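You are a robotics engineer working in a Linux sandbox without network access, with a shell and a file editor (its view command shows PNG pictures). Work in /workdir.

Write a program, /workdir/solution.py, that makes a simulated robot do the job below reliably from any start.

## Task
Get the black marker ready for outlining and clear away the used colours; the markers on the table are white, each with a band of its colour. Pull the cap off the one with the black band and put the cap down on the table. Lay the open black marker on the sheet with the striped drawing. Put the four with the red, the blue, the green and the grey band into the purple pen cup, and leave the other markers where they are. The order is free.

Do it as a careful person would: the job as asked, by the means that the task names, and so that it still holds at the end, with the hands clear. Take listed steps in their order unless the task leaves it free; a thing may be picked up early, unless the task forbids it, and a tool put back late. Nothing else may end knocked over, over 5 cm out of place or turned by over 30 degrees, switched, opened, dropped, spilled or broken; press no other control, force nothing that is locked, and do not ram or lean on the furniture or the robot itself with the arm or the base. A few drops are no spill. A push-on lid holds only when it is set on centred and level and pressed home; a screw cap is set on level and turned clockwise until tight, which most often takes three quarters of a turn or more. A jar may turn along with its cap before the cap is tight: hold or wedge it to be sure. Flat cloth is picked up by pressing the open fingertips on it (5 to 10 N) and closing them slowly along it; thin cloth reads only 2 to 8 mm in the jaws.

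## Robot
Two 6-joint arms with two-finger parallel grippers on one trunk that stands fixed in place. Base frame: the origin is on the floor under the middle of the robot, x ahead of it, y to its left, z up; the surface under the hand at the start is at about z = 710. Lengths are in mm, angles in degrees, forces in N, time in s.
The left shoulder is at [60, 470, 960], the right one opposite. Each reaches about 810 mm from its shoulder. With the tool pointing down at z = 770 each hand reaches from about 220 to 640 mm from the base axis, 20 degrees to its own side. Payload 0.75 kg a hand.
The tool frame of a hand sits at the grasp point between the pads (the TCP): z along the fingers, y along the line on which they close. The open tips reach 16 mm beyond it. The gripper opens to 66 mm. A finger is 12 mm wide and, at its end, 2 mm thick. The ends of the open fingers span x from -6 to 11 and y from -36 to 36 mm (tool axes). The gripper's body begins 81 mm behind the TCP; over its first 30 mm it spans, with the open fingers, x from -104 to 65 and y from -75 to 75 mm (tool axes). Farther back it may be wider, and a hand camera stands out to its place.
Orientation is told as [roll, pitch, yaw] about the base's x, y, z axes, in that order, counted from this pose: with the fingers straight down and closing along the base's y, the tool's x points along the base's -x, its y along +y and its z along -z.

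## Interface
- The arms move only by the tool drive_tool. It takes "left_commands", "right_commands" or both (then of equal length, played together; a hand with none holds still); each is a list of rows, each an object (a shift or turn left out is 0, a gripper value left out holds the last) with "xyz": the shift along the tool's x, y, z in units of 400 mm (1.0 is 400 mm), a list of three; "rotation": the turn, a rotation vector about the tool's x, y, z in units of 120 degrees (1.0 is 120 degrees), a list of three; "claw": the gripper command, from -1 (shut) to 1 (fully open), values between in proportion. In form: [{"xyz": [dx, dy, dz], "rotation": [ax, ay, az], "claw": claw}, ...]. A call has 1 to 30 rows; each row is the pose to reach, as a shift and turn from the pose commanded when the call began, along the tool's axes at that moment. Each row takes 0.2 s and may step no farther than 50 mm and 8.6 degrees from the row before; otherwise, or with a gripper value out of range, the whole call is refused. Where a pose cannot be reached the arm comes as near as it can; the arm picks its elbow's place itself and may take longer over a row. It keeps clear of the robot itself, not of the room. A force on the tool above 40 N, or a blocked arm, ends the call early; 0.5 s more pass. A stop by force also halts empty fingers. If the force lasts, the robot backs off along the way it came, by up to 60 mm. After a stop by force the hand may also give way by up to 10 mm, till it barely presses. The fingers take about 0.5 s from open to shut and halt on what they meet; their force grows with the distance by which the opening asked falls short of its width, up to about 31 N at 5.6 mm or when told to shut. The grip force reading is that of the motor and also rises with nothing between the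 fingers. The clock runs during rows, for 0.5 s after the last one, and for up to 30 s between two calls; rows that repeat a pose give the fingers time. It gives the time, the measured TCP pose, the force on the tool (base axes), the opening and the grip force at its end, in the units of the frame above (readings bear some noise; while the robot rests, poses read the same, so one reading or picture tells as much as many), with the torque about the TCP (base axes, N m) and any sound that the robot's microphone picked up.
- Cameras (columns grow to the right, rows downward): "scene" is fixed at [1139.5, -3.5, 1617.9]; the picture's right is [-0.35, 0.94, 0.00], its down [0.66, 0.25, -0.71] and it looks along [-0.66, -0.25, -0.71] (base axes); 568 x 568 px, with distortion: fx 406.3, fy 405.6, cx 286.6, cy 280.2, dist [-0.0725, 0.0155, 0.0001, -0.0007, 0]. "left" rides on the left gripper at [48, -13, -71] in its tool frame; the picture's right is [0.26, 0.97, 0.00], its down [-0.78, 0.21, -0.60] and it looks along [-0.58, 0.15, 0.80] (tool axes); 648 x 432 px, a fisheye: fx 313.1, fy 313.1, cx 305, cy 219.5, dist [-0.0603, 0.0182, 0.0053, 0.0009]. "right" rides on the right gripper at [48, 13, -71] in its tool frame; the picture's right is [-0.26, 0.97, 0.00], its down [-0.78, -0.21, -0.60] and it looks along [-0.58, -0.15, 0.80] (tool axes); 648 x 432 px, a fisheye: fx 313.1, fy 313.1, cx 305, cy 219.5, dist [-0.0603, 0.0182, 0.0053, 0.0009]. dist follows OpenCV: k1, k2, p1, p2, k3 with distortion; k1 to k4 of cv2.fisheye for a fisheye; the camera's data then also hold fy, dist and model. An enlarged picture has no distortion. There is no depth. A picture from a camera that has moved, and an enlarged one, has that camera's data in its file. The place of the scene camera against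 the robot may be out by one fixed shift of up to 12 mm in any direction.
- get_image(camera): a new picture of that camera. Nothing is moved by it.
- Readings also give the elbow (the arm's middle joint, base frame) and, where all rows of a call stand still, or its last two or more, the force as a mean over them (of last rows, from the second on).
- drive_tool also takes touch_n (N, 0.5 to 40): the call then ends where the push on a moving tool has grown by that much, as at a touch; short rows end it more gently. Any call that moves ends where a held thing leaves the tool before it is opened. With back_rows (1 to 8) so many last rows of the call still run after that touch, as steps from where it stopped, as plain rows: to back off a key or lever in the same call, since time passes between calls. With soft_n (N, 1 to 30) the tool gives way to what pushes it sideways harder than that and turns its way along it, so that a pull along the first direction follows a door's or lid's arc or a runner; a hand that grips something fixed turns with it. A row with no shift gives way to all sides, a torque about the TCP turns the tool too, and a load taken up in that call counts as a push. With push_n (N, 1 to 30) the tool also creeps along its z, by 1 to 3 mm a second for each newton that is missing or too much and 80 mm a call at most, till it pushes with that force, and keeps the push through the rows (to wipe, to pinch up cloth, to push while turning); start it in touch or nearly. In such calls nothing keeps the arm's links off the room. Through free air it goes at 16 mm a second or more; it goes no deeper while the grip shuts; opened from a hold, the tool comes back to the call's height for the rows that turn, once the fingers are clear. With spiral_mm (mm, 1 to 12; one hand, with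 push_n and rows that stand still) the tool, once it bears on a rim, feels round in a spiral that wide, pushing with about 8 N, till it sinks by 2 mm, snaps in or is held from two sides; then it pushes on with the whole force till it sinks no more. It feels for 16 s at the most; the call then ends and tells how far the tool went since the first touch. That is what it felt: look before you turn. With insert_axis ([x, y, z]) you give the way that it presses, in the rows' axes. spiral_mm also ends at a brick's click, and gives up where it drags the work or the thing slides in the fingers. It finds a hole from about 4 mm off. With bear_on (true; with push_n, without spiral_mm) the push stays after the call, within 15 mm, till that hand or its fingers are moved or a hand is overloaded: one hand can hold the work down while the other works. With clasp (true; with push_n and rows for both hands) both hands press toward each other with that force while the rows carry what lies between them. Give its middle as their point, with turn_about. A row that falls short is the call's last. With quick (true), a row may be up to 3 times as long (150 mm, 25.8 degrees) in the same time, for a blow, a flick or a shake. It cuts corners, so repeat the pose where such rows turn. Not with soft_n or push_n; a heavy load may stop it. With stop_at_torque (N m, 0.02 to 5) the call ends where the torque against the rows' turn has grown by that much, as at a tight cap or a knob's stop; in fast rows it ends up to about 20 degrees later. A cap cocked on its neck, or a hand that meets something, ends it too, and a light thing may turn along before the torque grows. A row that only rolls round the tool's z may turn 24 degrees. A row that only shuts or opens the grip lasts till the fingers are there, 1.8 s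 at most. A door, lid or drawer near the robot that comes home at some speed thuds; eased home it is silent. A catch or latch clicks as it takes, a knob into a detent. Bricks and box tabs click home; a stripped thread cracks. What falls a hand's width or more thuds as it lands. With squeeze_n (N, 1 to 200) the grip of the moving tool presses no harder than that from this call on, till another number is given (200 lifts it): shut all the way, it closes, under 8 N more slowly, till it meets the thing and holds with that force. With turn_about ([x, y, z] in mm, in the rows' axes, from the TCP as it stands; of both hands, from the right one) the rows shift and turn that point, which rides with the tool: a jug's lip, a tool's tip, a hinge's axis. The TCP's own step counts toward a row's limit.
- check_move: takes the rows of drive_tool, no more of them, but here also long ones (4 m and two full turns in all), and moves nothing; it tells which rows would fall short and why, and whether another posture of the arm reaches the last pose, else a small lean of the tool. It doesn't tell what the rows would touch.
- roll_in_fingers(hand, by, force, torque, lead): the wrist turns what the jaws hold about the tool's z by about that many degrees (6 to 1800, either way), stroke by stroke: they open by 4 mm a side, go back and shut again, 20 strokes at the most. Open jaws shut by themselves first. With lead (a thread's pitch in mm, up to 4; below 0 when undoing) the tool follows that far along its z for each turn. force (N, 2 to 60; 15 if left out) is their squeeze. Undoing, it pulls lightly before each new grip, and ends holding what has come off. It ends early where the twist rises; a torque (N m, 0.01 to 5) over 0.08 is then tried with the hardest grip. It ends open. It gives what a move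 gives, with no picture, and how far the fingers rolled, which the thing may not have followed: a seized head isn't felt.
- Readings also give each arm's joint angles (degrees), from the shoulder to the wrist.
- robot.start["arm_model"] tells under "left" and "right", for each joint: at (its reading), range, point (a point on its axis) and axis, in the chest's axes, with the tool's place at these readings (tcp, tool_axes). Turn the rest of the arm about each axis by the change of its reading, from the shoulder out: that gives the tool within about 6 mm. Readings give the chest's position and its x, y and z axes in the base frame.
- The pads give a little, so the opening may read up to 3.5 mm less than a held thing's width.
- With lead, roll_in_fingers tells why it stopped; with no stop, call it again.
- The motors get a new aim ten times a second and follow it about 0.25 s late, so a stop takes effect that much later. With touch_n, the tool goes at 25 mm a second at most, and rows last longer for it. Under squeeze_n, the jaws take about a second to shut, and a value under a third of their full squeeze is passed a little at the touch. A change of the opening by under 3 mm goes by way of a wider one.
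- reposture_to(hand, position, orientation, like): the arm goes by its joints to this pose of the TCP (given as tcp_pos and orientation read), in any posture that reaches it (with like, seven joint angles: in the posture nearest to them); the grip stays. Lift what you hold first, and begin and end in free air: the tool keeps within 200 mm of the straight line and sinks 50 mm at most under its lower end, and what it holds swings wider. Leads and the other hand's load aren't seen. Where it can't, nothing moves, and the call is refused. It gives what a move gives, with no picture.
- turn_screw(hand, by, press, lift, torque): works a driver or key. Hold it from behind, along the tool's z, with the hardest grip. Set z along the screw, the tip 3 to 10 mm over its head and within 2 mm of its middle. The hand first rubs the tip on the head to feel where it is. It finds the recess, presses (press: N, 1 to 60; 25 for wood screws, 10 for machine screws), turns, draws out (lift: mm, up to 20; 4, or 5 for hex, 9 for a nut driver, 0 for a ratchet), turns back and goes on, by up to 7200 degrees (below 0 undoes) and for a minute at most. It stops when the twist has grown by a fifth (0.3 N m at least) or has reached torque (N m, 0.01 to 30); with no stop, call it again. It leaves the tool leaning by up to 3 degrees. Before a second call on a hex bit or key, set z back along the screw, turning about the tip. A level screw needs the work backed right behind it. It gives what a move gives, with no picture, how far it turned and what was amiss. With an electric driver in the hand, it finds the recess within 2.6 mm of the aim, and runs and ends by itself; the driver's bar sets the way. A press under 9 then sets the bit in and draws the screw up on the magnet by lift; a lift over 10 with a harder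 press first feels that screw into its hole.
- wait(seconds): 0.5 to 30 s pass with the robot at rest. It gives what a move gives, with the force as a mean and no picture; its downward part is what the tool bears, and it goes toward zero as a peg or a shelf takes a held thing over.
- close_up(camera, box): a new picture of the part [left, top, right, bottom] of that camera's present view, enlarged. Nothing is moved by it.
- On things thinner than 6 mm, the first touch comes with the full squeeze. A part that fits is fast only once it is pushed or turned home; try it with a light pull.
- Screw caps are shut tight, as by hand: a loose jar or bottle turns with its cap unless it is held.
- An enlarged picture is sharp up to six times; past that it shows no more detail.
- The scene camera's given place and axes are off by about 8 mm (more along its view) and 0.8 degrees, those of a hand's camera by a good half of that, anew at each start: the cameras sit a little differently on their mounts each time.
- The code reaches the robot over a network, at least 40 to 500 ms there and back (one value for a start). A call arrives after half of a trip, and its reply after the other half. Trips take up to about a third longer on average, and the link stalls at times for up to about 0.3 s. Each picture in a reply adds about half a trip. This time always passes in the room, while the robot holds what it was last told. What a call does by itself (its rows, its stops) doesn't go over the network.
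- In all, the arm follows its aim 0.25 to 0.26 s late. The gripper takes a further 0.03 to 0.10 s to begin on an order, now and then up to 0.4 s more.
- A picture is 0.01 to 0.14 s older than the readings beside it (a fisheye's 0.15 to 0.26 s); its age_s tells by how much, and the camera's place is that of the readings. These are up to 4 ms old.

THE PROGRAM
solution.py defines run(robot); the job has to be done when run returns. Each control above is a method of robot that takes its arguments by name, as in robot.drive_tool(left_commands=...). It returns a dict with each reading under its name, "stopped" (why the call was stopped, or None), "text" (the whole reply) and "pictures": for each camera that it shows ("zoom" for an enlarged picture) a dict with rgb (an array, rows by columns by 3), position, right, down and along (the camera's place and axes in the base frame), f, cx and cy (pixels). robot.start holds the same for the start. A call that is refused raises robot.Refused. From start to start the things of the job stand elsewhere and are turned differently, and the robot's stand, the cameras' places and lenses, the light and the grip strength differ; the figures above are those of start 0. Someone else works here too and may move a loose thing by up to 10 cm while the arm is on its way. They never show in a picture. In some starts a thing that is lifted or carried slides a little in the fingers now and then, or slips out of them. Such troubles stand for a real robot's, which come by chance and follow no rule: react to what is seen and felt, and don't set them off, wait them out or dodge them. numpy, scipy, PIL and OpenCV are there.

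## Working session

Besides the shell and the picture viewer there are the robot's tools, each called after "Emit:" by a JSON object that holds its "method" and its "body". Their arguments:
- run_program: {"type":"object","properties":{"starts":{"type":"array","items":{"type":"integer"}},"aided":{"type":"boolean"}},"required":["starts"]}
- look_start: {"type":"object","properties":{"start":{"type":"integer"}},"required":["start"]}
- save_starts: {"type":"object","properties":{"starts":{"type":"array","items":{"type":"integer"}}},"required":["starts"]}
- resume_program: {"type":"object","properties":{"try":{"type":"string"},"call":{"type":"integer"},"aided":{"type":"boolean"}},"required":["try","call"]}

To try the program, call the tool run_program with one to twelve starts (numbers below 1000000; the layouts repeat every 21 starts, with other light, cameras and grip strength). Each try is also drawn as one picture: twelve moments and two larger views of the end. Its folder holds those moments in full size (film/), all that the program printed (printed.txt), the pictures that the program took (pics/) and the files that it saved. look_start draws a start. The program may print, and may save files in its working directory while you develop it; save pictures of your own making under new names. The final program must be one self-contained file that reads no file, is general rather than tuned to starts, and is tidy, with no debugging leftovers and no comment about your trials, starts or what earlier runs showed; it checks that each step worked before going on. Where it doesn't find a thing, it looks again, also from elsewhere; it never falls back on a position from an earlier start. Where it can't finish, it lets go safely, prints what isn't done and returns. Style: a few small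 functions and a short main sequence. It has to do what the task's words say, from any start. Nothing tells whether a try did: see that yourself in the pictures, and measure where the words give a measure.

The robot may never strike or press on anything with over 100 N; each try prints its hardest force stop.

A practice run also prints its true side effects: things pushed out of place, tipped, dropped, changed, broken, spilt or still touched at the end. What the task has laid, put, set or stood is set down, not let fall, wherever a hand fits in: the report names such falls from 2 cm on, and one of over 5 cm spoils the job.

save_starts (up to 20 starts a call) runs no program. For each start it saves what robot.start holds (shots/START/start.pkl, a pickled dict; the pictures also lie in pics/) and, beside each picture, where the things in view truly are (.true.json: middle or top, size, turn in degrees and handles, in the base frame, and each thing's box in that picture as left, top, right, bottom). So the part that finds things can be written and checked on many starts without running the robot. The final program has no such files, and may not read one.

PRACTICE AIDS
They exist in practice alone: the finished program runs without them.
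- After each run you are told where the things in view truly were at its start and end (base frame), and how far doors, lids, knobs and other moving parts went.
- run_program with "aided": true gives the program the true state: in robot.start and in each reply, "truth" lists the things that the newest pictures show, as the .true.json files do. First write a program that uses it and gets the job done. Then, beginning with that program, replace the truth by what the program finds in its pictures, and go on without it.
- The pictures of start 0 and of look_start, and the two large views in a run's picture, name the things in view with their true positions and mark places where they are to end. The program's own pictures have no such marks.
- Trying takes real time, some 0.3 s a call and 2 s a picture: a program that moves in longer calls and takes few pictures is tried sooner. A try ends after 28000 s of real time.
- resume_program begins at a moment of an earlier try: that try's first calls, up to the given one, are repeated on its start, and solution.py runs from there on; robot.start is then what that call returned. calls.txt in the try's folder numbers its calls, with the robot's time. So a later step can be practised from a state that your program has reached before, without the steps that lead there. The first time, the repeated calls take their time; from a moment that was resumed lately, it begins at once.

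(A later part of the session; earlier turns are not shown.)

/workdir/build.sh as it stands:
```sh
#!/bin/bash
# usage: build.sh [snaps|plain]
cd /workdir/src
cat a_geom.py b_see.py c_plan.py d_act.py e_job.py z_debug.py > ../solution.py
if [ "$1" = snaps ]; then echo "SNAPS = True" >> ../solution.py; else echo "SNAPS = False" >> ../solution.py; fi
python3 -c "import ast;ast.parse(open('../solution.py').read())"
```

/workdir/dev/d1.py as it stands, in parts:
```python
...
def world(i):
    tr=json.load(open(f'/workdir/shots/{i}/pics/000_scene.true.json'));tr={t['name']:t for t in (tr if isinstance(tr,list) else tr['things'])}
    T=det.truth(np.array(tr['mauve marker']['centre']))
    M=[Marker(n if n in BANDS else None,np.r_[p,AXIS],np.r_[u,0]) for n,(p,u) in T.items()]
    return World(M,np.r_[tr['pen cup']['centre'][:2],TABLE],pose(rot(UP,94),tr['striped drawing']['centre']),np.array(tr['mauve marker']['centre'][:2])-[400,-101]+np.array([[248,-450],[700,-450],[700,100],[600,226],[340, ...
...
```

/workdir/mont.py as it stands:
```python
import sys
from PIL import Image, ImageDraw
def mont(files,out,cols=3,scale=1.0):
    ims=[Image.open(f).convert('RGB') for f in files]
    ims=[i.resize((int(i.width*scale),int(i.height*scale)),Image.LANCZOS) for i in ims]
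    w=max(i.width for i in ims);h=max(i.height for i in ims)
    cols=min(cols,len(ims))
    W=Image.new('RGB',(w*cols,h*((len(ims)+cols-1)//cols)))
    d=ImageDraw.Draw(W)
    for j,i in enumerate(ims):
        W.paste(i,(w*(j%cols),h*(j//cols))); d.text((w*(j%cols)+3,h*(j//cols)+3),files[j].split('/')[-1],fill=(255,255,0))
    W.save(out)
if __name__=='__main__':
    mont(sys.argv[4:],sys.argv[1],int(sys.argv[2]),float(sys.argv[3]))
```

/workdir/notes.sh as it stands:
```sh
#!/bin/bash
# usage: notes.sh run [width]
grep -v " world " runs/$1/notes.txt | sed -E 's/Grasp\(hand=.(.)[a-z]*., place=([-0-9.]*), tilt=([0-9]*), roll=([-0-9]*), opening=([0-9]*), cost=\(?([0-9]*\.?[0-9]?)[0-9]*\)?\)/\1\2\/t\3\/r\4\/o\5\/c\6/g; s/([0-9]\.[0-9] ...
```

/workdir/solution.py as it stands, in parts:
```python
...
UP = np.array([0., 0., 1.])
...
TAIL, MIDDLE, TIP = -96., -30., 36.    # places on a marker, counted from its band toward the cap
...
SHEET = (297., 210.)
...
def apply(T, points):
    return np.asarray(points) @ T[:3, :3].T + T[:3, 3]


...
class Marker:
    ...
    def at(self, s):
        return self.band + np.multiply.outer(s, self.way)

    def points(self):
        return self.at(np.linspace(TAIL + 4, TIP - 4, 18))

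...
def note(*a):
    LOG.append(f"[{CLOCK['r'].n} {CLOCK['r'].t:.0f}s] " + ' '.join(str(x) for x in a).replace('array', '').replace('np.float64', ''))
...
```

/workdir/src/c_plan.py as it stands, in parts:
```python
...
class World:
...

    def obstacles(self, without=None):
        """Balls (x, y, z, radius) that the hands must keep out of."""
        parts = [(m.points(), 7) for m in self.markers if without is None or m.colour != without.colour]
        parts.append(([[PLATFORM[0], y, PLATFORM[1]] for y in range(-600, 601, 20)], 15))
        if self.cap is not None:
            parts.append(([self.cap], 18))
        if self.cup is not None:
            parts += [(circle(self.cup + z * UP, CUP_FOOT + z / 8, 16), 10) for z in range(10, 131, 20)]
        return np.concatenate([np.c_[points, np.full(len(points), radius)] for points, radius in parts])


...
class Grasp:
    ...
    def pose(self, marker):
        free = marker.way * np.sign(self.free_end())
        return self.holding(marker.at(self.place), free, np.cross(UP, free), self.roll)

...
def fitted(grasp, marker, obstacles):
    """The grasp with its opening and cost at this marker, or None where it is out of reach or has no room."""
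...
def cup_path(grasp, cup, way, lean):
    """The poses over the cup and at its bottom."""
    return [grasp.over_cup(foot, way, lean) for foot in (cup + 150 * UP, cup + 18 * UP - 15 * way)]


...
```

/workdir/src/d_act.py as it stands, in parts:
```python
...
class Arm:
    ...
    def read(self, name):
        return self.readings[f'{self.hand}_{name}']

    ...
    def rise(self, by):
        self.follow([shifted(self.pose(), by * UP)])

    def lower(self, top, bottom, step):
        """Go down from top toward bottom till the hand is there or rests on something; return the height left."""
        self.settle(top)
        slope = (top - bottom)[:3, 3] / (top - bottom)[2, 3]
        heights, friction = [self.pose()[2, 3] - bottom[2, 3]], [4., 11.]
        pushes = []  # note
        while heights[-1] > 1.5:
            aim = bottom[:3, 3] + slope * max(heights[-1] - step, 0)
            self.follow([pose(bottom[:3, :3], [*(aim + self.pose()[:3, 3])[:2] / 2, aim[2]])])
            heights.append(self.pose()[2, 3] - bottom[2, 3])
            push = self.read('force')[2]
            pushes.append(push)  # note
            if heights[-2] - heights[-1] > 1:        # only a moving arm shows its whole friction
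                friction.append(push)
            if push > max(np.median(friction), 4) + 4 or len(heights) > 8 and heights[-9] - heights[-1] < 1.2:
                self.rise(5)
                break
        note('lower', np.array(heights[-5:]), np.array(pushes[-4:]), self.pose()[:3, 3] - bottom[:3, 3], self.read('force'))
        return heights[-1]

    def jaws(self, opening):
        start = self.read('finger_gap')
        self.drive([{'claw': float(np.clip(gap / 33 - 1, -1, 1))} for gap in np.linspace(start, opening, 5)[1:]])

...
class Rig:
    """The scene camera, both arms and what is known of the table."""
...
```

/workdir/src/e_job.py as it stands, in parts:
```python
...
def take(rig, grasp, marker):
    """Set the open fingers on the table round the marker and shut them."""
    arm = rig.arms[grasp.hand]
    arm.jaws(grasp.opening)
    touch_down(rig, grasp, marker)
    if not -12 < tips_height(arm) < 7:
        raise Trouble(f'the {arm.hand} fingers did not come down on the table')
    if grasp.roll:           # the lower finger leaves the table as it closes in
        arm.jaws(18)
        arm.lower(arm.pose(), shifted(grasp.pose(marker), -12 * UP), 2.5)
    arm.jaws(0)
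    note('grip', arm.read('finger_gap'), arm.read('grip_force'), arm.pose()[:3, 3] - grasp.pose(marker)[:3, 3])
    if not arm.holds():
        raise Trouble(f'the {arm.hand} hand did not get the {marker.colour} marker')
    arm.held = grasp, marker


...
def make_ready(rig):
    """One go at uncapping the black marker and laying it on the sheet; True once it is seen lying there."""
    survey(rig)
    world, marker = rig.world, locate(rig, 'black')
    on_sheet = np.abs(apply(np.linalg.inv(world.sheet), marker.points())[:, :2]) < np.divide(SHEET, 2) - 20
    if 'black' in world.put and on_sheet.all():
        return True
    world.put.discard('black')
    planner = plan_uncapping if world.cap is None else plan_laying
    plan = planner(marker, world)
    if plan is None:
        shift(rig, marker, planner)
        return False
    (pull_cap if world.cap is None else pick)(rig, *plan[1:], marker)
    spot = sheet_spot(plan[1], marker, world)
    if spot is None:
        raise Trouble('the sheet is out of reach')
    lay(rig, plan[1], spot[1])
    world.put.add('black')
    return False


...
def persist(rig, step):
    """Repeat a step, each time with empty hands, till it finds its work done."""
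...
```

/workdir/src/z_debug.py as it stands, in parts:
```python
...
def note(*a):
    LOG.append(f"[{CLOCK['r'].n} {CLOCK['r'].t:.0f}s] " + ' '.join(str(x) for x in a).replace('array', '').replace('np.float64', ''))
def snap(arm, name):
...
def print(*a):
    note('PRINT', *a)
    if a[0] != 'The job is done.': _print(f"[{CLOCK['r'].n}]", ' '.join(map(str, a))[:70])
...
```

```bash
cd /workdir && ls runs/015_start31 runs/015_start31/film && ./notes.sh 015_start31 220 | sed -n '1,400p' | awk -F'[][ ]' '$2>760' | cut -c1-230 | head -120
```

```text
runs/015_start31:
calls.txt
dump.pkl
film
film.png
notes.txt
pics
printed.txt
solution.py
views.pkl

runs/015_start31/film:
00_0s.png
01_301s.png
02_685s.png
03_1073s.png
04_1304s.png
05_1499s.png
06_1697s.png
07_1825s.png
08_1904s.png
09_2240s.png
10_2760s.png
11_3273s.png
[762 1208s] unsettled [-0.1 0.2 -3.5] 3.0 [ 51.5 49.8 75.9 38.7 37.2 -73.3] [54.1, 50.9, 0.0, 75.8, 31.8, 36.3, -73.4]
[772 1219s] lower [25.6 20.6 17.9 15.8 14.8] [ 5.1 6.1 7.5 11.2] [-0.1 1.5 14.7] [2.2, 3.2, 2.3]
[772 1219s] tips 0.99
[773 1221s] grip 12.0 32.6 [0.7 1.2 3. ]
[775 1224s] inland [0. 0. 0.] 123.08
[776 1225s] FAULT sheet
[792 1248s] lower [23.8 20.9 19.6 15.9 15.9] [ 5.6 5.5 6.4 11.1] [-0.1 -0.1 15.8] [-1.7, 0.5, 0.6]
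[792 1248s] tips 2.04
[817 1297s] sight black r-4.0/t22/r0/o36/c0.0 [('black', ([-0.8, 0.7, 0. ]), (-0.49))]
[836 1320s] lower [22.3 17.5 16.7 15.4 15.3] [ 3.8 4. 6.1 10.1] [ 0.7 0.7 15.3] [2.1, 2.6, 7.0]
[836 1320s] tips 2.04
[837 1322s] grip 10.9 32.9 [0. 0.3 3.6]
[839 1324s] inland [0. 0. 0.] 107.14
[857 1345s] lower [19.5 17.7 16.1 15.8 15.4] [ 6. 8.7 9.8 15.6] [ 1.2 1.9 15.5] [-4.0, -2.3, 5.7]
[857 1345s] tips 2.20
[881 1390s] sight black r-4.0/t22/r0/o36/c0.0 [('black', ([ 2.3, -12.2, 0. ]), (7.95e-15))]
[898 1411s] lower [22.3 19.9 18.2 15.6 15.5] [ 6.2 5.2 6.2 11. ] [ 0.8 0.5 15.6] [-1.8, -1.6, 2.2]
[898 1411s] tips 2.32
[899 1414s] grip 11.0 33.3 [-0.1 -0.3 3.7]
[901 1416s] inland [0. 0. 0.] 111.64
[920 1448s] lower [21.8 20.1 17.1 15.7 15.5] [ 7.4 6.2 9.4 14.4] [ 2.3 0.7 15.5] [1.5, 1.9, 1.6]
[920 1448s] tips 2.17
[943 1492s] sight black r-40.0/t22/r0/o36/c0.0 [('black', ([ 0.5, -6.9, 0. ]), (-0.49))]
[961 1515s] lower [22.2 20.7 17.7 15.6 15.3] [ 5.8 6.9 6.5 10.8] [ 1.5 0. 15.5] [-0.3, 0.3, 1.3]
[961 1515s] tips 2.22
[962 1517s] grip 11.3 32.1 [ 1.4 -0.1 3.6]
[964 1519s] inland [0. 0. 0.] 117.90
[983 1552s] lower [20.3 18.6 17.6 17.5 17.3] [ 4.4 4.4 7.9 12.9] [ 1.1 0.5 17.3] [0.4, 1.5, 4.3]
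[983 1552s] tips 4.04
[1007 1598s] sight black r-20.0/t22/r0/o36/c0.0 [('black', ([ 10.5, -12.7, 0. ]), (1.49))]
[1012 1607s] sight black r-20.0/t22/r0/o36/c0.0 [('black', ([ 13.6, -15. , 0. ]), (1.99))]
[1018 1619s] sight black r-20.0/t22/r0/o36/c0.0 [('black', ([ 8.5, -11.5, 0. ]), (1.99))]
[1034 1640s] lower [22.1 18.7 17.6 16.9 16.6] [ 5.7 6.1 8.8 11.1] [ 2.5 0.1 16.5] [-3.8, -3.3, 4.6]
[1034 1640s] tips 3.23
[1035 1643s] grip 6.1 22.1 [2.3 0.6 4.7]
[1036 1644s] PRINT the marker slipped out of the right hand
[1060 1690s] sight black r-40.0/t22/r0/o36/c0.0 [('black', ([-6.6, 2.9, 0. ]), (0.49))]
[1076 1710s] lower [21.1 19.4 18.3 17.3 17.2] [ 5.6 4.7 6.6 10.3] [ 0.6 0.9 17.5] [-2.6, -0.2, 3.2]
[1076 1710s] tips 4.26
[1077 1718s] grip 11.3 32.9 [-2.1 -3.3 5.7]
[1079 1720s] inland [0. 0. 0.] 110.65
[1091 1739s] unsettled [-1.2 -1. -4.9] 2.0 [20. 44.4 87.6 -4.2 26.1 8.4] [22.4, 45.5, 0.0, 87.7, -11.5, 25.2, 8.6]
[1103 1752s] lower [17.1 16.9 16.9 16.8 16.7] [ 7.9 8.9 9.3 12.1] [ 2.5 1.2 16.6] [-4.1, -1.5, 7.7]
[1103 1752s] tips 3.31
[1126 1793s] sight black r-76.0/t12/r0/o36/c0.6 [('black', ([13.4, -8.8, 0. ]), (-3.49))]
[1131 1802s] sight black r-76.0/t12/r0/o36/c0.6 [('black', ([15.7, -7.8, 0. ]), (-4.99))]
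[1136 1814s] sight black r-76.0/t12/r0/o36/c0.6 [('black', ([ 11.9, -10. , 0. ]), (-3.49))]
[1166 1863s] lower [25.5 22.3 19.6 16.6 15.3] [ 5.3 4.2 5.5 12. ] [-1.7 -0.6 15.4] [-10.4, -4.2, 3.0]
[1166 1863s] tips 2.59
[1167 1865s] grip 11.1 32.9 [-1.2 -0. 4. ]
[1169 1868s] inland [0. 0. 0.] 217.80
[1187 1890s] lower [22. 20.4 19.2 16.9 16.8] [1.5 3.4 6.8 9.5] [-0.3 -0.1 16.9] [-16.4, -4.1, 3.4]
[1187 1890s] tips 4.10
[1210 1927s] search sheet [ 708. -358. 710.] None
[1217 1945s] search sheet [ 708. -358. 710.] None
[1223 1958s] search sheet [ 708. -358. 710.] None
[1234 1992s] search sheet [388. 202.9 710. ] None
[1241 2009s] search sheet [388. 202.9 710. ] None
[1248 2026s] search sheet [388. 202.9 710. ] None
[1259 2057s] search sheet [ 570. -420. 716.] None
[1266 2075s] search sheet [ 570. -420. 716.] None
[1272 2091s] search sheet [ 570. -420. 716.] None
[1282 2118s] search sheet [ 570. -280. 716.] None
[1289 2137s] search sheet [ 570. -280. 716.] None
[1296 2154s] search sheet [ 570. -280. 716.] None
[1306 2182s] search sheet [ 570. -140. 716.] None
[1312 2195s] search sheet [ 570. -140. 716.] None
[1319 2212s] search sheet [ 570. -140. 716.] None
[1328 2237s] search sheet [ 430. -420. 716.] None
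[1334 2252s] search sheet [ 430. -420. 716.] None
[1341 2269s] search sheet [ 430. -420. 716.] None
[1349 2289s] search sheet [ 430. -280. 716.] None
[1356 2306s] search sheet [ 430. -280. 716.] None
[1362 2320s] search sheet [ 430. -280. 716.] None
[1373 2352s] search sheet [ 430. -140. 716.] None
[1379 2368s] search sheet [ 430. -140. 716.] None
[1386 2386s] search sheet [ 430. -140. 716.] None
[1396 2414s] search sheet [570. 0. 716.] None
[1402 2428s] search sheet [570. 0. 716.] None
[1409 2446s] search sheet [570. 0. 716.] None
[1419 2474s] search sheet [ 290. -420. 716.] None
[1426 2493s] search sheet [ 290. -420. 716.] None
[1431 2504s] search sheet [ 290. -420. 716.] None
[1440 2527s] search sheet [ 290. -280. 716.] None
[1447 2543s] search sheet [ 290. -280. 716.] None
[1454 2560s] search sheet [ 290. -280. 716.] None
[1464 2588s] search sheet [430. 0. 716.] None
[1471 2605s] search sheet [430. 0. 716.] None
[1478 2620s] search sheet [430. 0. 716.] None
[1488 2649s] search sheet [ 290. -140. 716.] None
[1494 2665s] search sheet [ 290. -140. 716.] None
[1500 2680s] search sheet [ 290. -140. 716.] None
[1509 2703s] search sheet [570. 140. 716.] None
[1516 2720s] search sheet [570. 140. 716.] None
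[1522 2734s] search sheet [570. 140. 716.] None
[1531 2757s] search sheet [290. 0. 716.] None
[1538 2775s] search sheet [290. 0. 716.] None
[1544 2789s] search sheet [290. 0. 716.] None
[1555 2819s] search sheet [430. 140. 716.] None
[1562 2837s] search sheet [430. 140. 716.] None
[1568 2853s] search sheet [430. 140. 716.] None
[1578 2881s] search sheet [290. 140. 716.] None
[1584 2896s] search sheet [290. 140. 716.] None
[1590 2912s] search sheet [290. 140. 716.] None
[1600 2938s] search sheet [570. 280. 716.] None
[1607 2956s] search sheet [570. 280. 716.] None
[1614 2974s] search sheet [570. 280. 716.] None
[1624 3002s] search sheet [430. 280. 716.] None
[1630 3016s] search sheet [430. 280. 716.] None
[1637 3033s] search sheet [430. 280. 716.] None
[1646 3058s] search sheet [290. 280. 716.] None
[1653 3075s] search sheet [290. 280. 716.] None
[1660 3092s] search sheet [290. 280. 716.] None
[1670 3120s] search sheet [570. 420. 716.] None
[1676 3135s] search sheet [570. 420. 716.] None
[1683 3153s] search sheet [570. 420. 716.] None
[1693 3179s] search sheet [430. 420. 716.] None
[1700 3195s] search sheet [430. 420. 716.] None
[1706 3211s] search sheet [430. 420. 716.] None
[1714 3232s] search sheet [290. 420. 716.] None
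```

```bash
cd /workdir && python3 mont.py /tmp/o.png 2 1.0 runs/015_start31/film/04_1304s.png runs/015_start31/film/05_1499s.png runs/015_start31/film/06_1697s.png runs/015_start31/film/07_1825s.png; grep world runs/015_start31/notes.txt | sed 's/\[(.*)\] //' | tail -12; ls runs/015_start31/pics | head -5; ls runs/015_start31/pics | wc -l; sed -n '836,860p' runs/015_start31/calls.txt | cut -c1-200
```

```text
[510 792s] world [ 360. -270.] [430.5 100.  710. ]
[583 910s] world [ 360. -270.] [431.2 101.6 710. ]
[594 910s] world [ 360. -270.] [431.2 101.6 710. ]
[657 1016s] world [ 360. -270.] [431.3 101.6 710. ]
[745 1166s] world [ 360. -270.] [431.2 101.6 710. ]
[809 1264s] world [ 360. -270.] [431.3 101.7 710. ]
[874 1360s] world [ 356. -346.] [431.2 101.6 710. ]
[937 1464s] world [ 496. -398.] [431.2 101.6 710. ]
[1000 1570s] world [ 588. -262.] [431.2 101.6 710. ]
[1052 1658s] world [ 588. -286.] [431.2 101.7 710. ]
[1119 1765s] world [ 708. -358.] [431.3 101.7 710. ]
[1150 1824s] world [ 708. -358.] [431.3 101.7 710. ]
000_left.json
000_left.png
000_right.json
000_right.png
000_scene.json
844
836 1320.0 s drive_tool
837 1322.2 s drive_tool
838 1323.3 s drive_tool
839 1324.4 s drive_tool
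840 1325.5 s drive_tool
841 1328.2 s drive_tool
842 1329.4 s drive_tool
843 1329.8 s get_image
844 1330.5 s close_up
845 1331.8 s drive_tool
846 1332.9 s drive_tool
847 1334.0 s drive_tool
848 1335.1 s drive_tool
849 1336.2 s drive_tool
850 1337.3 s drive_tool
851 1338.4 s drive_tool
852 1339.5 s drive_tool
853 1340.6 s drive_tool
854 1341.7 s drive_tool
855 1342.8 s drive_tool
856 1343.9 s drive_tool
857 1345.0 s drive_tool
858 1346.7 s drive_tool
859 1348.0 s drive_tool
860 1352.9 s drive_tool
```

View /tmp/o.png

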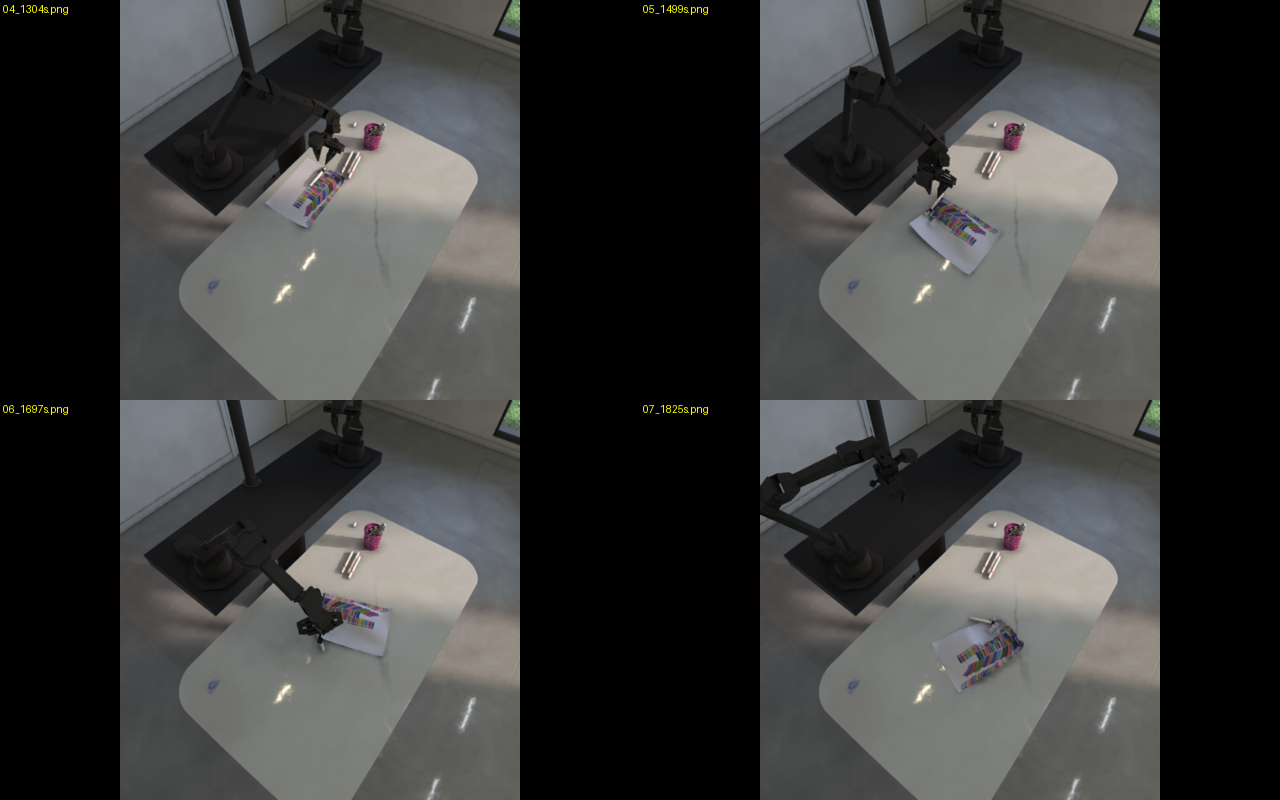

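```bash
cd /workdir && ls runs/015_start31/pics | grep png | awk -F_ '{print $1}' | tail -3; grep -n -E "get_image|close_up" runs/015_start31/calls.txt | awk -F'[: ]' '{n++; if ($2==843||$2==844||$2==905||$2==906||$2==907||$2==968||$2==969||$2==970) print n, $0}'; ls runs/015_start31/pics | grep png | sed -n '215,250p'
```

```text
974
978
979
244 843:843 1329.8 s get_image
245 844:844 1330.5 s close_up
197_scene.png
198_zoom.png
202_scene.png
203_zoom.png
243_scene.png
244_zoom.png
245_zoom.png
246_zoom.png
247_zoom.png
248_zoom.png
249_zoom.png
250_zoom.png
251_zoom.png
252_scene.png
253_zoom.png
254_scene.png
255_zoom.png
256_zoom.png
257_zoom.png
258_zoom.png
259_zoom.png
260_zoom.png
261_zoom.png
262_zoom.png
263_scene.png
264_zoom.png
274_right.png
279_scene.png
313_scene.png
314_zoom.png
320_scene.png
321_zoom.png
360_scene.png
361_zoom.png
362_zoom.png
363_zoom.png
```

```bash
cd /workdir && ls runs/015_start31/pics/ | grep png | awk -F_ '$1>835 && $1<912' | tr '\n' ' '; python3 - <<'E'
import cv2,glob,numpy as np
ims=[]
for n in (843,904,905,967,968):
    for f in glob.glob(f'/workdir/runs/015_start31/pics/{n}_scene.png'):
        im=cv2.imread(f)[170:400,170:400]; ims.append(cv2.resize(im,None,fx=2.6,fy=2.6,interpolation=cv2.INTER_CUBIC))
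cv2.imwrite('/tmp/o.png',np.hstack(ims)); print(len(ims))
E
```

```text
836_zoom.png 837_zoom.png 838_zoom.png 839_scene.png 840_zoom.png 848_right.png 852_scene.png 853_zoom.png 874_scene.png 875_zoom.png 895_scene.png 896_zoom.png 897_zoom.png 898_zoom.png 899_zoom.png 900_zoom.png 901_zoom.png 902_zoom.png 903_zoom.png 904_scene.png 905_zoom.png 2
```

View /tmp/o.png

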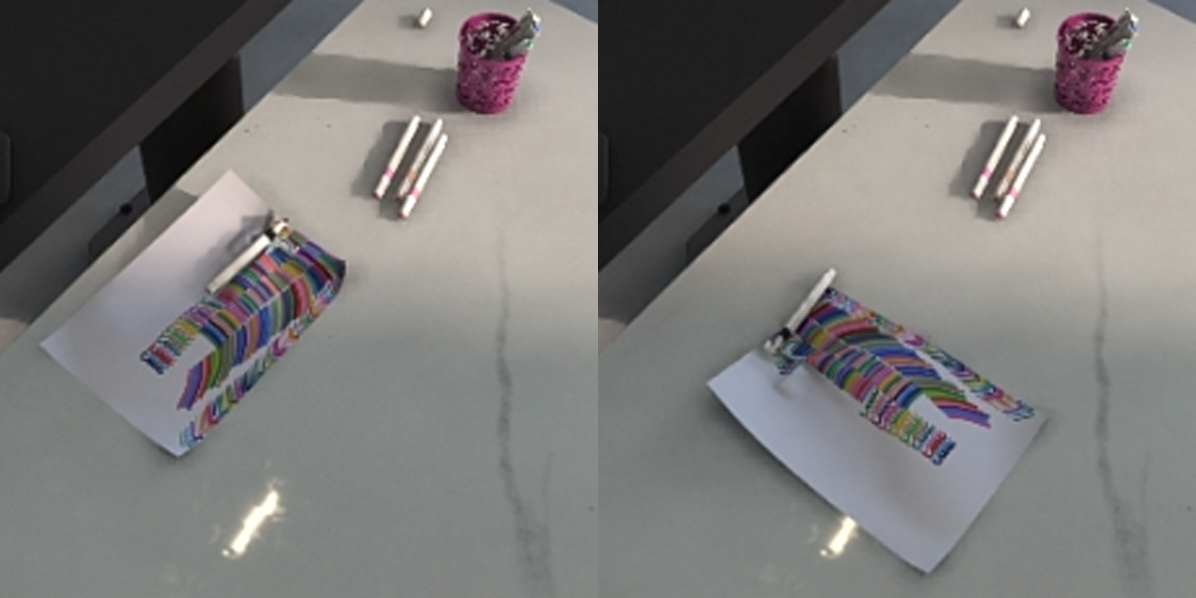

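```bash
cd /workdir && python3 - <<'E'
import cv2,glob,numpy as np
ims=[]
for n in (852,874):
    for f in glob.glob(f'/workdir/runs/015_start31/pics/{n}_scene.png'):
        im=cv2.imread(f)[150:380,170:400]; ims.append(cv2.resize(im,None,fx=2.6,fy=2.6,interpolation=cv2.INTER_CUBIC))
cv2.imwrite('/tmp/o.png',np.hstack(ims)); print(len(ims))
E
```

```text
2
```

View /tmp/o.png

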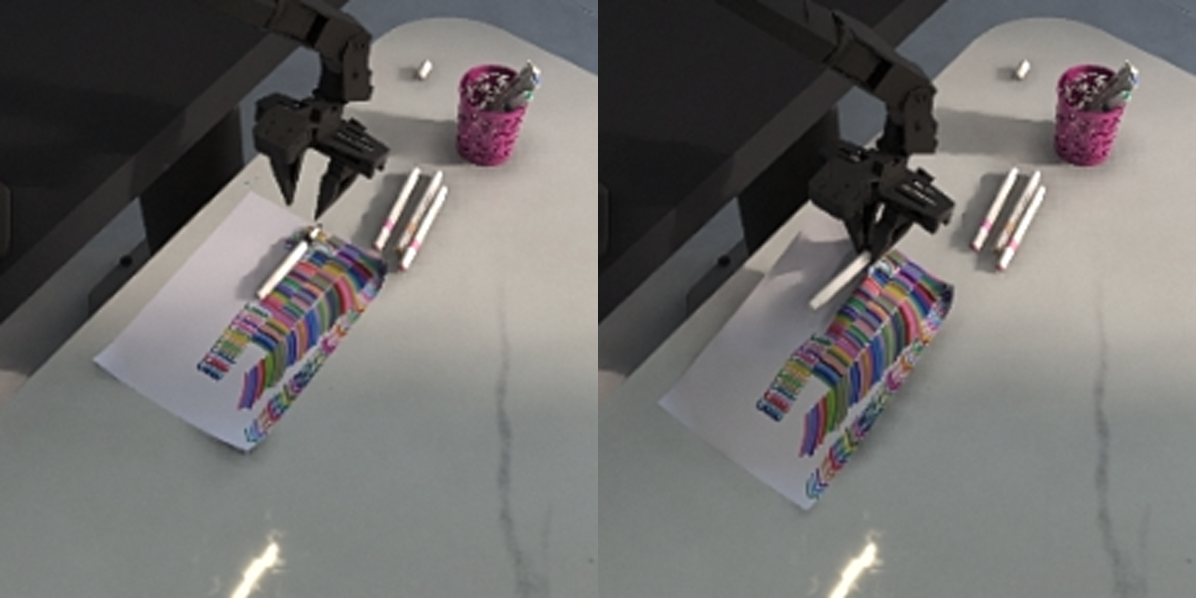

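```bash
cd /workdir && grep -E "cup |lower|world|calibration|FAULT" runs/015_start45/notes.txt | sed 's/world \[(.*)\] /world /' | cut -c1-200 | head -60; cat dev/h1.py | head -30
```

```text
[110 225s] calibration [10.3 -1.1 -6.5 -0.3 -1.  -0.1  0.9  0.1 -0.6 -2.1 -1.3  2.4  1.6  1.  -4.9  0.2 -0.2  0.   0.2 -0.  -0.3 -0.6 -2.   1.3  5.1  0.1 -3.1  0.5 -0.3  0. ] 0.3105181002595871 [189, 
[121 225s] world [ 368. -218.] [424.4 197.7 710. ]
[121 225s] FAULT marker
[149 287s] world [ 368. -218.] [424.4 197.7 710. ]
[160 287s] world [ 368. -218.] [424.4 197.7 710. ]
[186 347s] lower [23.7 21.3 20.2 16.5 16.5] [ 6.2  4.7  7.5 10.4] [ 0.2  0.1 16.4] [0.6, 1.6, 4.9]
[193 355s] lower [16.3 16.3 14.6 14.7 14.5] [ 4.2  7.8  9.4 14.6] [ 0.  -0.2 14.6] [-7.1, 8.6, 9.1]
[197 360s] FAULT cup over
[215 376s] world [ 368. -218.] [424.3 197.7 710. ]
[242 435s] lower [15.1 12.7 13.1 12.9 12.8] [ 9.7  6.   9.5 11. ] [ 0.8 -1.6 12.8] [6.0, -8.1, 2.2]
[266 468s] lower [13.8 13.8 13.7 13.8 13.7] [10.   9.4 10.1 14.7] [ 2.1 -1.9 13.6] [1.7, -1.9, 5.6]
[283 484s] world [ 368. -218.] [424.4 197.7 710. ]
[295 496s] world [ 368. -218.] [424.4 197.7 710. ]
[314 534s] lower [20.  17.  12.9 13.1 13. ] [ 4.8  7.1  8.4 11.6] [ 0.4 -0.1 12.8] [-6.8, 5.6, 7.2]
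[326 553s] cup (0.0, ([1., 0., 0.]), 15) [ 0. -0.  0.]
[350 578s] lower [20.6 15.3  9.7  4.  -1.1] [4.5 5.1 4.3 5. ] [ 0.8 -0.1 -1.1] [0.6, 1.1, 5.0]
[366 591s] world [ 368. -218.] [424.5 197.7 710. ]
[377 591s] world [ 368. -218.] [424.5 197.7 710. ]
[377 591s] FAULT cup pick
[392 642s] PRINT the cup was moved
[407 655s] world [ 368. -218.] [424.5 197.7 710. ]
[439 711s] lower [19.9 15.9 13.1 12.4 12.7] [ 5.3  6.1  8.5 10.4] [ 0.6 -0.2 12.6] [7.9, -3.4, 5.6]
[461 742s] lower [18.2 16.1 13.2 12.7 12.1] [ 6.4  7.3  9.3 14.7] [-0.3 -1.7 12. ] [-3.2, 2.8, 5.0]
[478 757s] world [ 368. -218.] [424.6 197.7 710. ]
[505 805s] lower [18.3 15.5 12.4 12.  11.9] [ 4.8  7.1  9.1 14.7] [-0.3 -0.4 11.8] [-4.4, 3.0, 8.9]
[514 821s] cup (0.0, ([1., 0., 0.]), 15) [-0.2 -0.   0. ]
[540 848s] lower [20.9 14.   8.   2.9 -0.4] [5.4 6.  5.4 4.6] [-0.1  1.3 -0.4] [-1.5, 2.3, 4.6]
[556 862s] world [ 368. -218.] [424.6 197.7 710. ]
[567 862s] world [ 368. -218.] [424.6 197.7 710. ]
[591 920s] lower [18.2 14.  12.4 11.6 11.6] [ 4.4  5.8  8.3 12.8] [-0.6 -0.1 11.5] [-6.2, 4.9, 6.2]
[601 938s] cup (0.8, ([1., 0., 0.]), 15) [-0. -0.  0.]
[627 965s] lower [20.1 13.9  8.3  1.9 -0.9] [5.2 6.  5.6 6.5] [-0.4  0.7 -0.9] [-0.8, 3.0, 6.5]
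[644 979s] world [ 368. -218.] [433.6 197.9 710. ]
[655 979s] world [ 368. -218.] [433.6 197.9 710. ]
[684 1041s] lower [19.9 17.7 14.8 13.  12.9] [ 6.3  5.2  9.  17.5] [ 0.1 -0.5 12.9] [2.6, 1.5, 0.7]
[693 1055s] cup (0.0, ([1., 0., 0.]), 15) [-0.  0.  0.]
[719 1083s] lower [18.2 11.9  6.2  1.9 -1.4] [4.8 5.6 4.7 3.8] [-0.5  0.5 -1.4] [-2.2, 1.9, 3.8]
[735 1096s] world [ 368. -218.] [447.6 197.8 710. ]
[746 1096s] world [ 368. -218.] [447.4 197.9 710. ]
[775 1160s] lower [18.4 15.3 13.7 13.7 14. ] [ 5.4  5.3  8.6 10.9] [ 1.5  0.7 13.9] [-3.2, -3.4, 6.8]
[796 1183s] lower [14.3 13.3 12.9 12.9 12.7] [ 6.1  8.2  7.8 10.4] [ 1.2  1.8 12.7] [-2.1, -4.6, 5.8]
[813 1198s] world [ 368. -218.] [447.6 197.8 710. ]
[853 1270s] lower [21.8 18.5 15.8 12.8 12.7] [ 4.1  5.5  7.4 10.7] [-0.8 -0.3 12.6] [-1.3, -4.3, 7.3]
[873 1299s] lower [21.2 18.9 16.2 13.2 12.8] [ 8.1  8.2  7.7 15.4] [-0.6  0.  12.8] [-3.9, 5.7, 3.2]
[885 1327s] FAULT drop
[902 1342s] world [ 368. -218.] [447.6 197.8 710. ]
[933 1408s] lower [19.3 17.1 13.7 11.9 11.9] [ 4.5  4.2  7.7 10.8] [-1.2 -0.  11.7] [-2.7, 3.4, 7.8]
[953 1429s] lower [16.3 13.4 11.9 11.3 11.4] [ 4.9  7.1  8.8 13. ] [ 1.4 -0.1 11.4] [-6.7, 7.9, 5.0]
[970 1443s] world [ 368. -218.] [447.6 197.8 710. ]
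[993 1488s] lower [21.1 16.  13.8 12.7 12.7] [5.5 6.8 8.2 9.9] [-0.6  1.5 12.7] [-6.9, -11.0, 6.4]
[998 1494s] FAULT sheet
[1018 1520s] lower [21.4 20.2 17.7 14.8 14.1] [ 5.5  6.3  6.2 12.1] [-0.5  0.3 13.7] [-2.7, -2.0, 1.6]
[1034 1532s] world [ 376. -218.] [447.5 197.8 710. ]
[1058 1580s] lower [19.6 18.2 13.9 13.8 13.6] [ 4.   5.2  6.6 11.2] [ 0.4  0.1 13.7] [-5.7, -8.2, 4.6]
[1081 1605s] lower [23.2 19.6 18.5 16.4 16.3] [ 5.3  4.9  7.  11.8] [ 0.3  0.2 16.2] [-2.4, -2.4, 6.0]
[1099 1621s] world [ 364. -230.] [447.5 197.8 710. ]
# first sighting of each marker against the layout's truth; lists what lay elsewhere
from c1 import *
import det,glob,re
for f in sorted(glob.glob('/workdir/runs/'+sys.argv[1]+'*/views.pkl')):
    r=f.split('/')[-2];s=int(r.split('start')[1])%21
    tr=json.load(open(f'/workdir/shots/{s}/pics/000_scene.true.json'));tr={t['name']:t for t in tr['things']}
    T=det.truth(np.array(tr['mauve marker']['centre']));V=pickle.load(open(f,'rb'));out=[]
    for c in BANDS:
        b=next((b for v in V for cc,b,w in v[4] if cc==c),None)
        out.append(f'{c} '+('-' if b is None else f'{np.linalg.norm(b[:2]-T[c][0]):.0f}'))
    l=next(l for l in open(f.replace('views.pkl','notes.txt')) if ' world ' in l)
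    n=[np.array(x.split(),float) for x in re.findall(r'\[([-0-9. ]+)\]',l)[-2:]]
    print(r,*out,'sheet',n[0][:2]-tr['striped drawing']['centre'][:2],'cup',n[1][:2]-tr['pen cup']['centre'][:2])
```

```bash
cd /workdir && for r in runs/012_* runs/013_* runs/014_* runs/015_*; do echo -n "$r: "; grep world $r/notes.txt | sed 's/.*\] \[/[/' | python3 -c "
import sys,numpy as np,re
a=np.array([[float(x) for x in re.findall(r'-?[\d.]+',l)][:2] for l in sys.stdin])
d=np.diff(a,axis=0); print(a[0], 'total',(a[-1]-a[0]).round(1), [tuple(x.round(0)) for x in d if np.hypot(*x)>2.5])" | sed 's/np.float64//g'; done
```

```text
runs/012_start0: [420.2 108. ] total [ 2.  -0.6] []
runs/012_start19: [308.4  86.8] total [1.8 0.3] [((3.0), (0.0))]
runs/012_start2: [348.3  50.6] total [1.6 0.1] []
runs/012_start4: [399.7 175.9] total [1.  0.4] []
runs/013_start26: [446.8 123.3] total [5.9 6.2] [((2.0), (3.0)), ((2.0), (3.0))]
runs/013_start28: [398.7 178. ] total [-0.6  0. ] []
runs/013_start30: [400.6 104.8] total [8.1 4. ] [((-5.0), (-4.0)), ((4.0), (2.0)), ((9.0), (6.0))]
runs/013_start33: [447.  147.4] total [-6.   2.3] [((-2.0), (-5.0)), ((-3.0), (5.0))]
runs/013_start34: [408.9 113.4] total [1.1 0.6] []
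runs/013_start37: [283.6  81.5] total [1.1 0.6] [((3.0), (-1.0))]
runs/014_start29: [434.1 141.6] total [0.  0.2] []
runs/014_start32: [407.8 123.2] total [0.6 0.6] []
runs/014_start35: [389.6  83.1] total [3.2 1. ] [((2.0), (1.0))]
runs/014_start36: [445.  171.4] total [-1.6  5.6] [((-1.0), (4.0))]
runs/014_start38: [419.3 114. ] total [0.1 3.6] [((6.0), (-4.0)), ((-4.0), (5.0))]
runs/014_start39: [430.8 113. ] total [2.3 3.1] [((2.0), (3.0))]
runs/014_start41: [429.2 123.2] total [4.2 0.9] [((4.0), (0.0))]
runs/014_start47: [443.4 122.3] total [2.5 2.7] []
runs/015_start31: [430.9  99.5] total [0.4 2.2] []
runs/015_start45: [424.4 197.7] total [23.1  0.1] [((9.0), (0.0)), ((14.0), (-0.0))]
runs/015_start58: [284.4  85.5] total [13.1  2.3] [((13.0), (2.0))]
```

```bash
cd /workdir && cp -r src src_bak_2100 && python3 - <<'E'
import re
def sub(f,a,b):
    s=open(f).read(); assert s.count(a)==1,(f,a,s.count(a)); open(f,'w').write(s.replace(a,b))
sub('src/c_plan.py','''    def obstacles(self, without=None):''','''    def on_sheet(self, points, margin):
        """Whether each of these points lies over the sheet, taken so much wider."""
        return (np.abs(apply(np.linalg.inv(self.sheet), points)[:, :2]) < np.divide(SHEET, 2) + margin).all(1)

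    def obstacles(self, without=None):''')
sub('src/c_plan.py','cup + 18 * UP - 15 * way','cup + 18 * UP - 19 * way')
sub('src/d_act.py','''    def lower(self, top, bottom, step):''','''    def ease_off(self, by):
        """Creep up till the joints' friction gives and the hand has truly risen by this much."""
        goal = self.pose()[2, 3] + by
        hs = []  # note
        for _ in range(20):
            if self.pose()[2, 3] < goal:
                self.rise(1)
                hs.append(self.pose()[2, 3] - goal + by)  # note
        note('ease', np.array(hs), self.read('force'))

    def lower(self, top, bottom, step):''')
sub('src/e_job.py','''    arm.jaws(0)
''','''    if rig.world.on_sheet(apply(arm.pose(), [[0, -20, 16], [0, 20, 16]]), 10).any():
        arm.ease_off(1.5)    # fingers that shut on the paper would pinch it up
    arm.jaws(0)
''')
sub('src/e_job.py','''    on_sheet = np.abs(apply(np.linalg.inv(world.sheet), marker.points())[:, :2]) < np.divide(SHEET, 2) - 20
    if 'black' in world.put and on_sheet.all():''','''    if 'black' in world.put and world.on_sheet(marker.points(), 0).all():''')
E
cat > src/z_repick.py <<'E'

# ---- debug only: black marker alone, then re-picks from the sheet
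_lay = lay
OFFS = [[-15, 85, 0], [40, -70, 0], [-50, 20, 0], [60, 60, 0]]
def lay(rig, grasp, spot):
    if rig.world.cap is not None and np.linalg.norm(spot.at(MIDDLE) - rig.world.sheet[:3, 3]) < 30 and OFFS:
        s2 = replace(spot, band=spot.band + OFFS.pop(0))
        if fitted(grasp, s2, rig.world.obstacles(spot)): spot = s2
    return _lay(rig, grasp, spot)
def _run(robot):
    rig = Rig(robot)
    persist(rig, calibrate)
    first = None
    for k in range(5):
        rig.world.put.discard('black')
        ok = persist(rig, make_ready)
        first = rig.world.sheet if first is None else first
        print('round', k, ok, rig.world.sheet[:2, 3] - first[:2, 3])
        if np.linalg.norm(rig.world.sheet[:2, 3] - first[:2, 3]) > 50 or not ok: break
    persist(rig, withdraw)
E
./build.sh && cat src/z_repick.py >> solution.py && python3 -m pyflakes solution.py | head
```

```text
python3.13: No module named pyflakes
```

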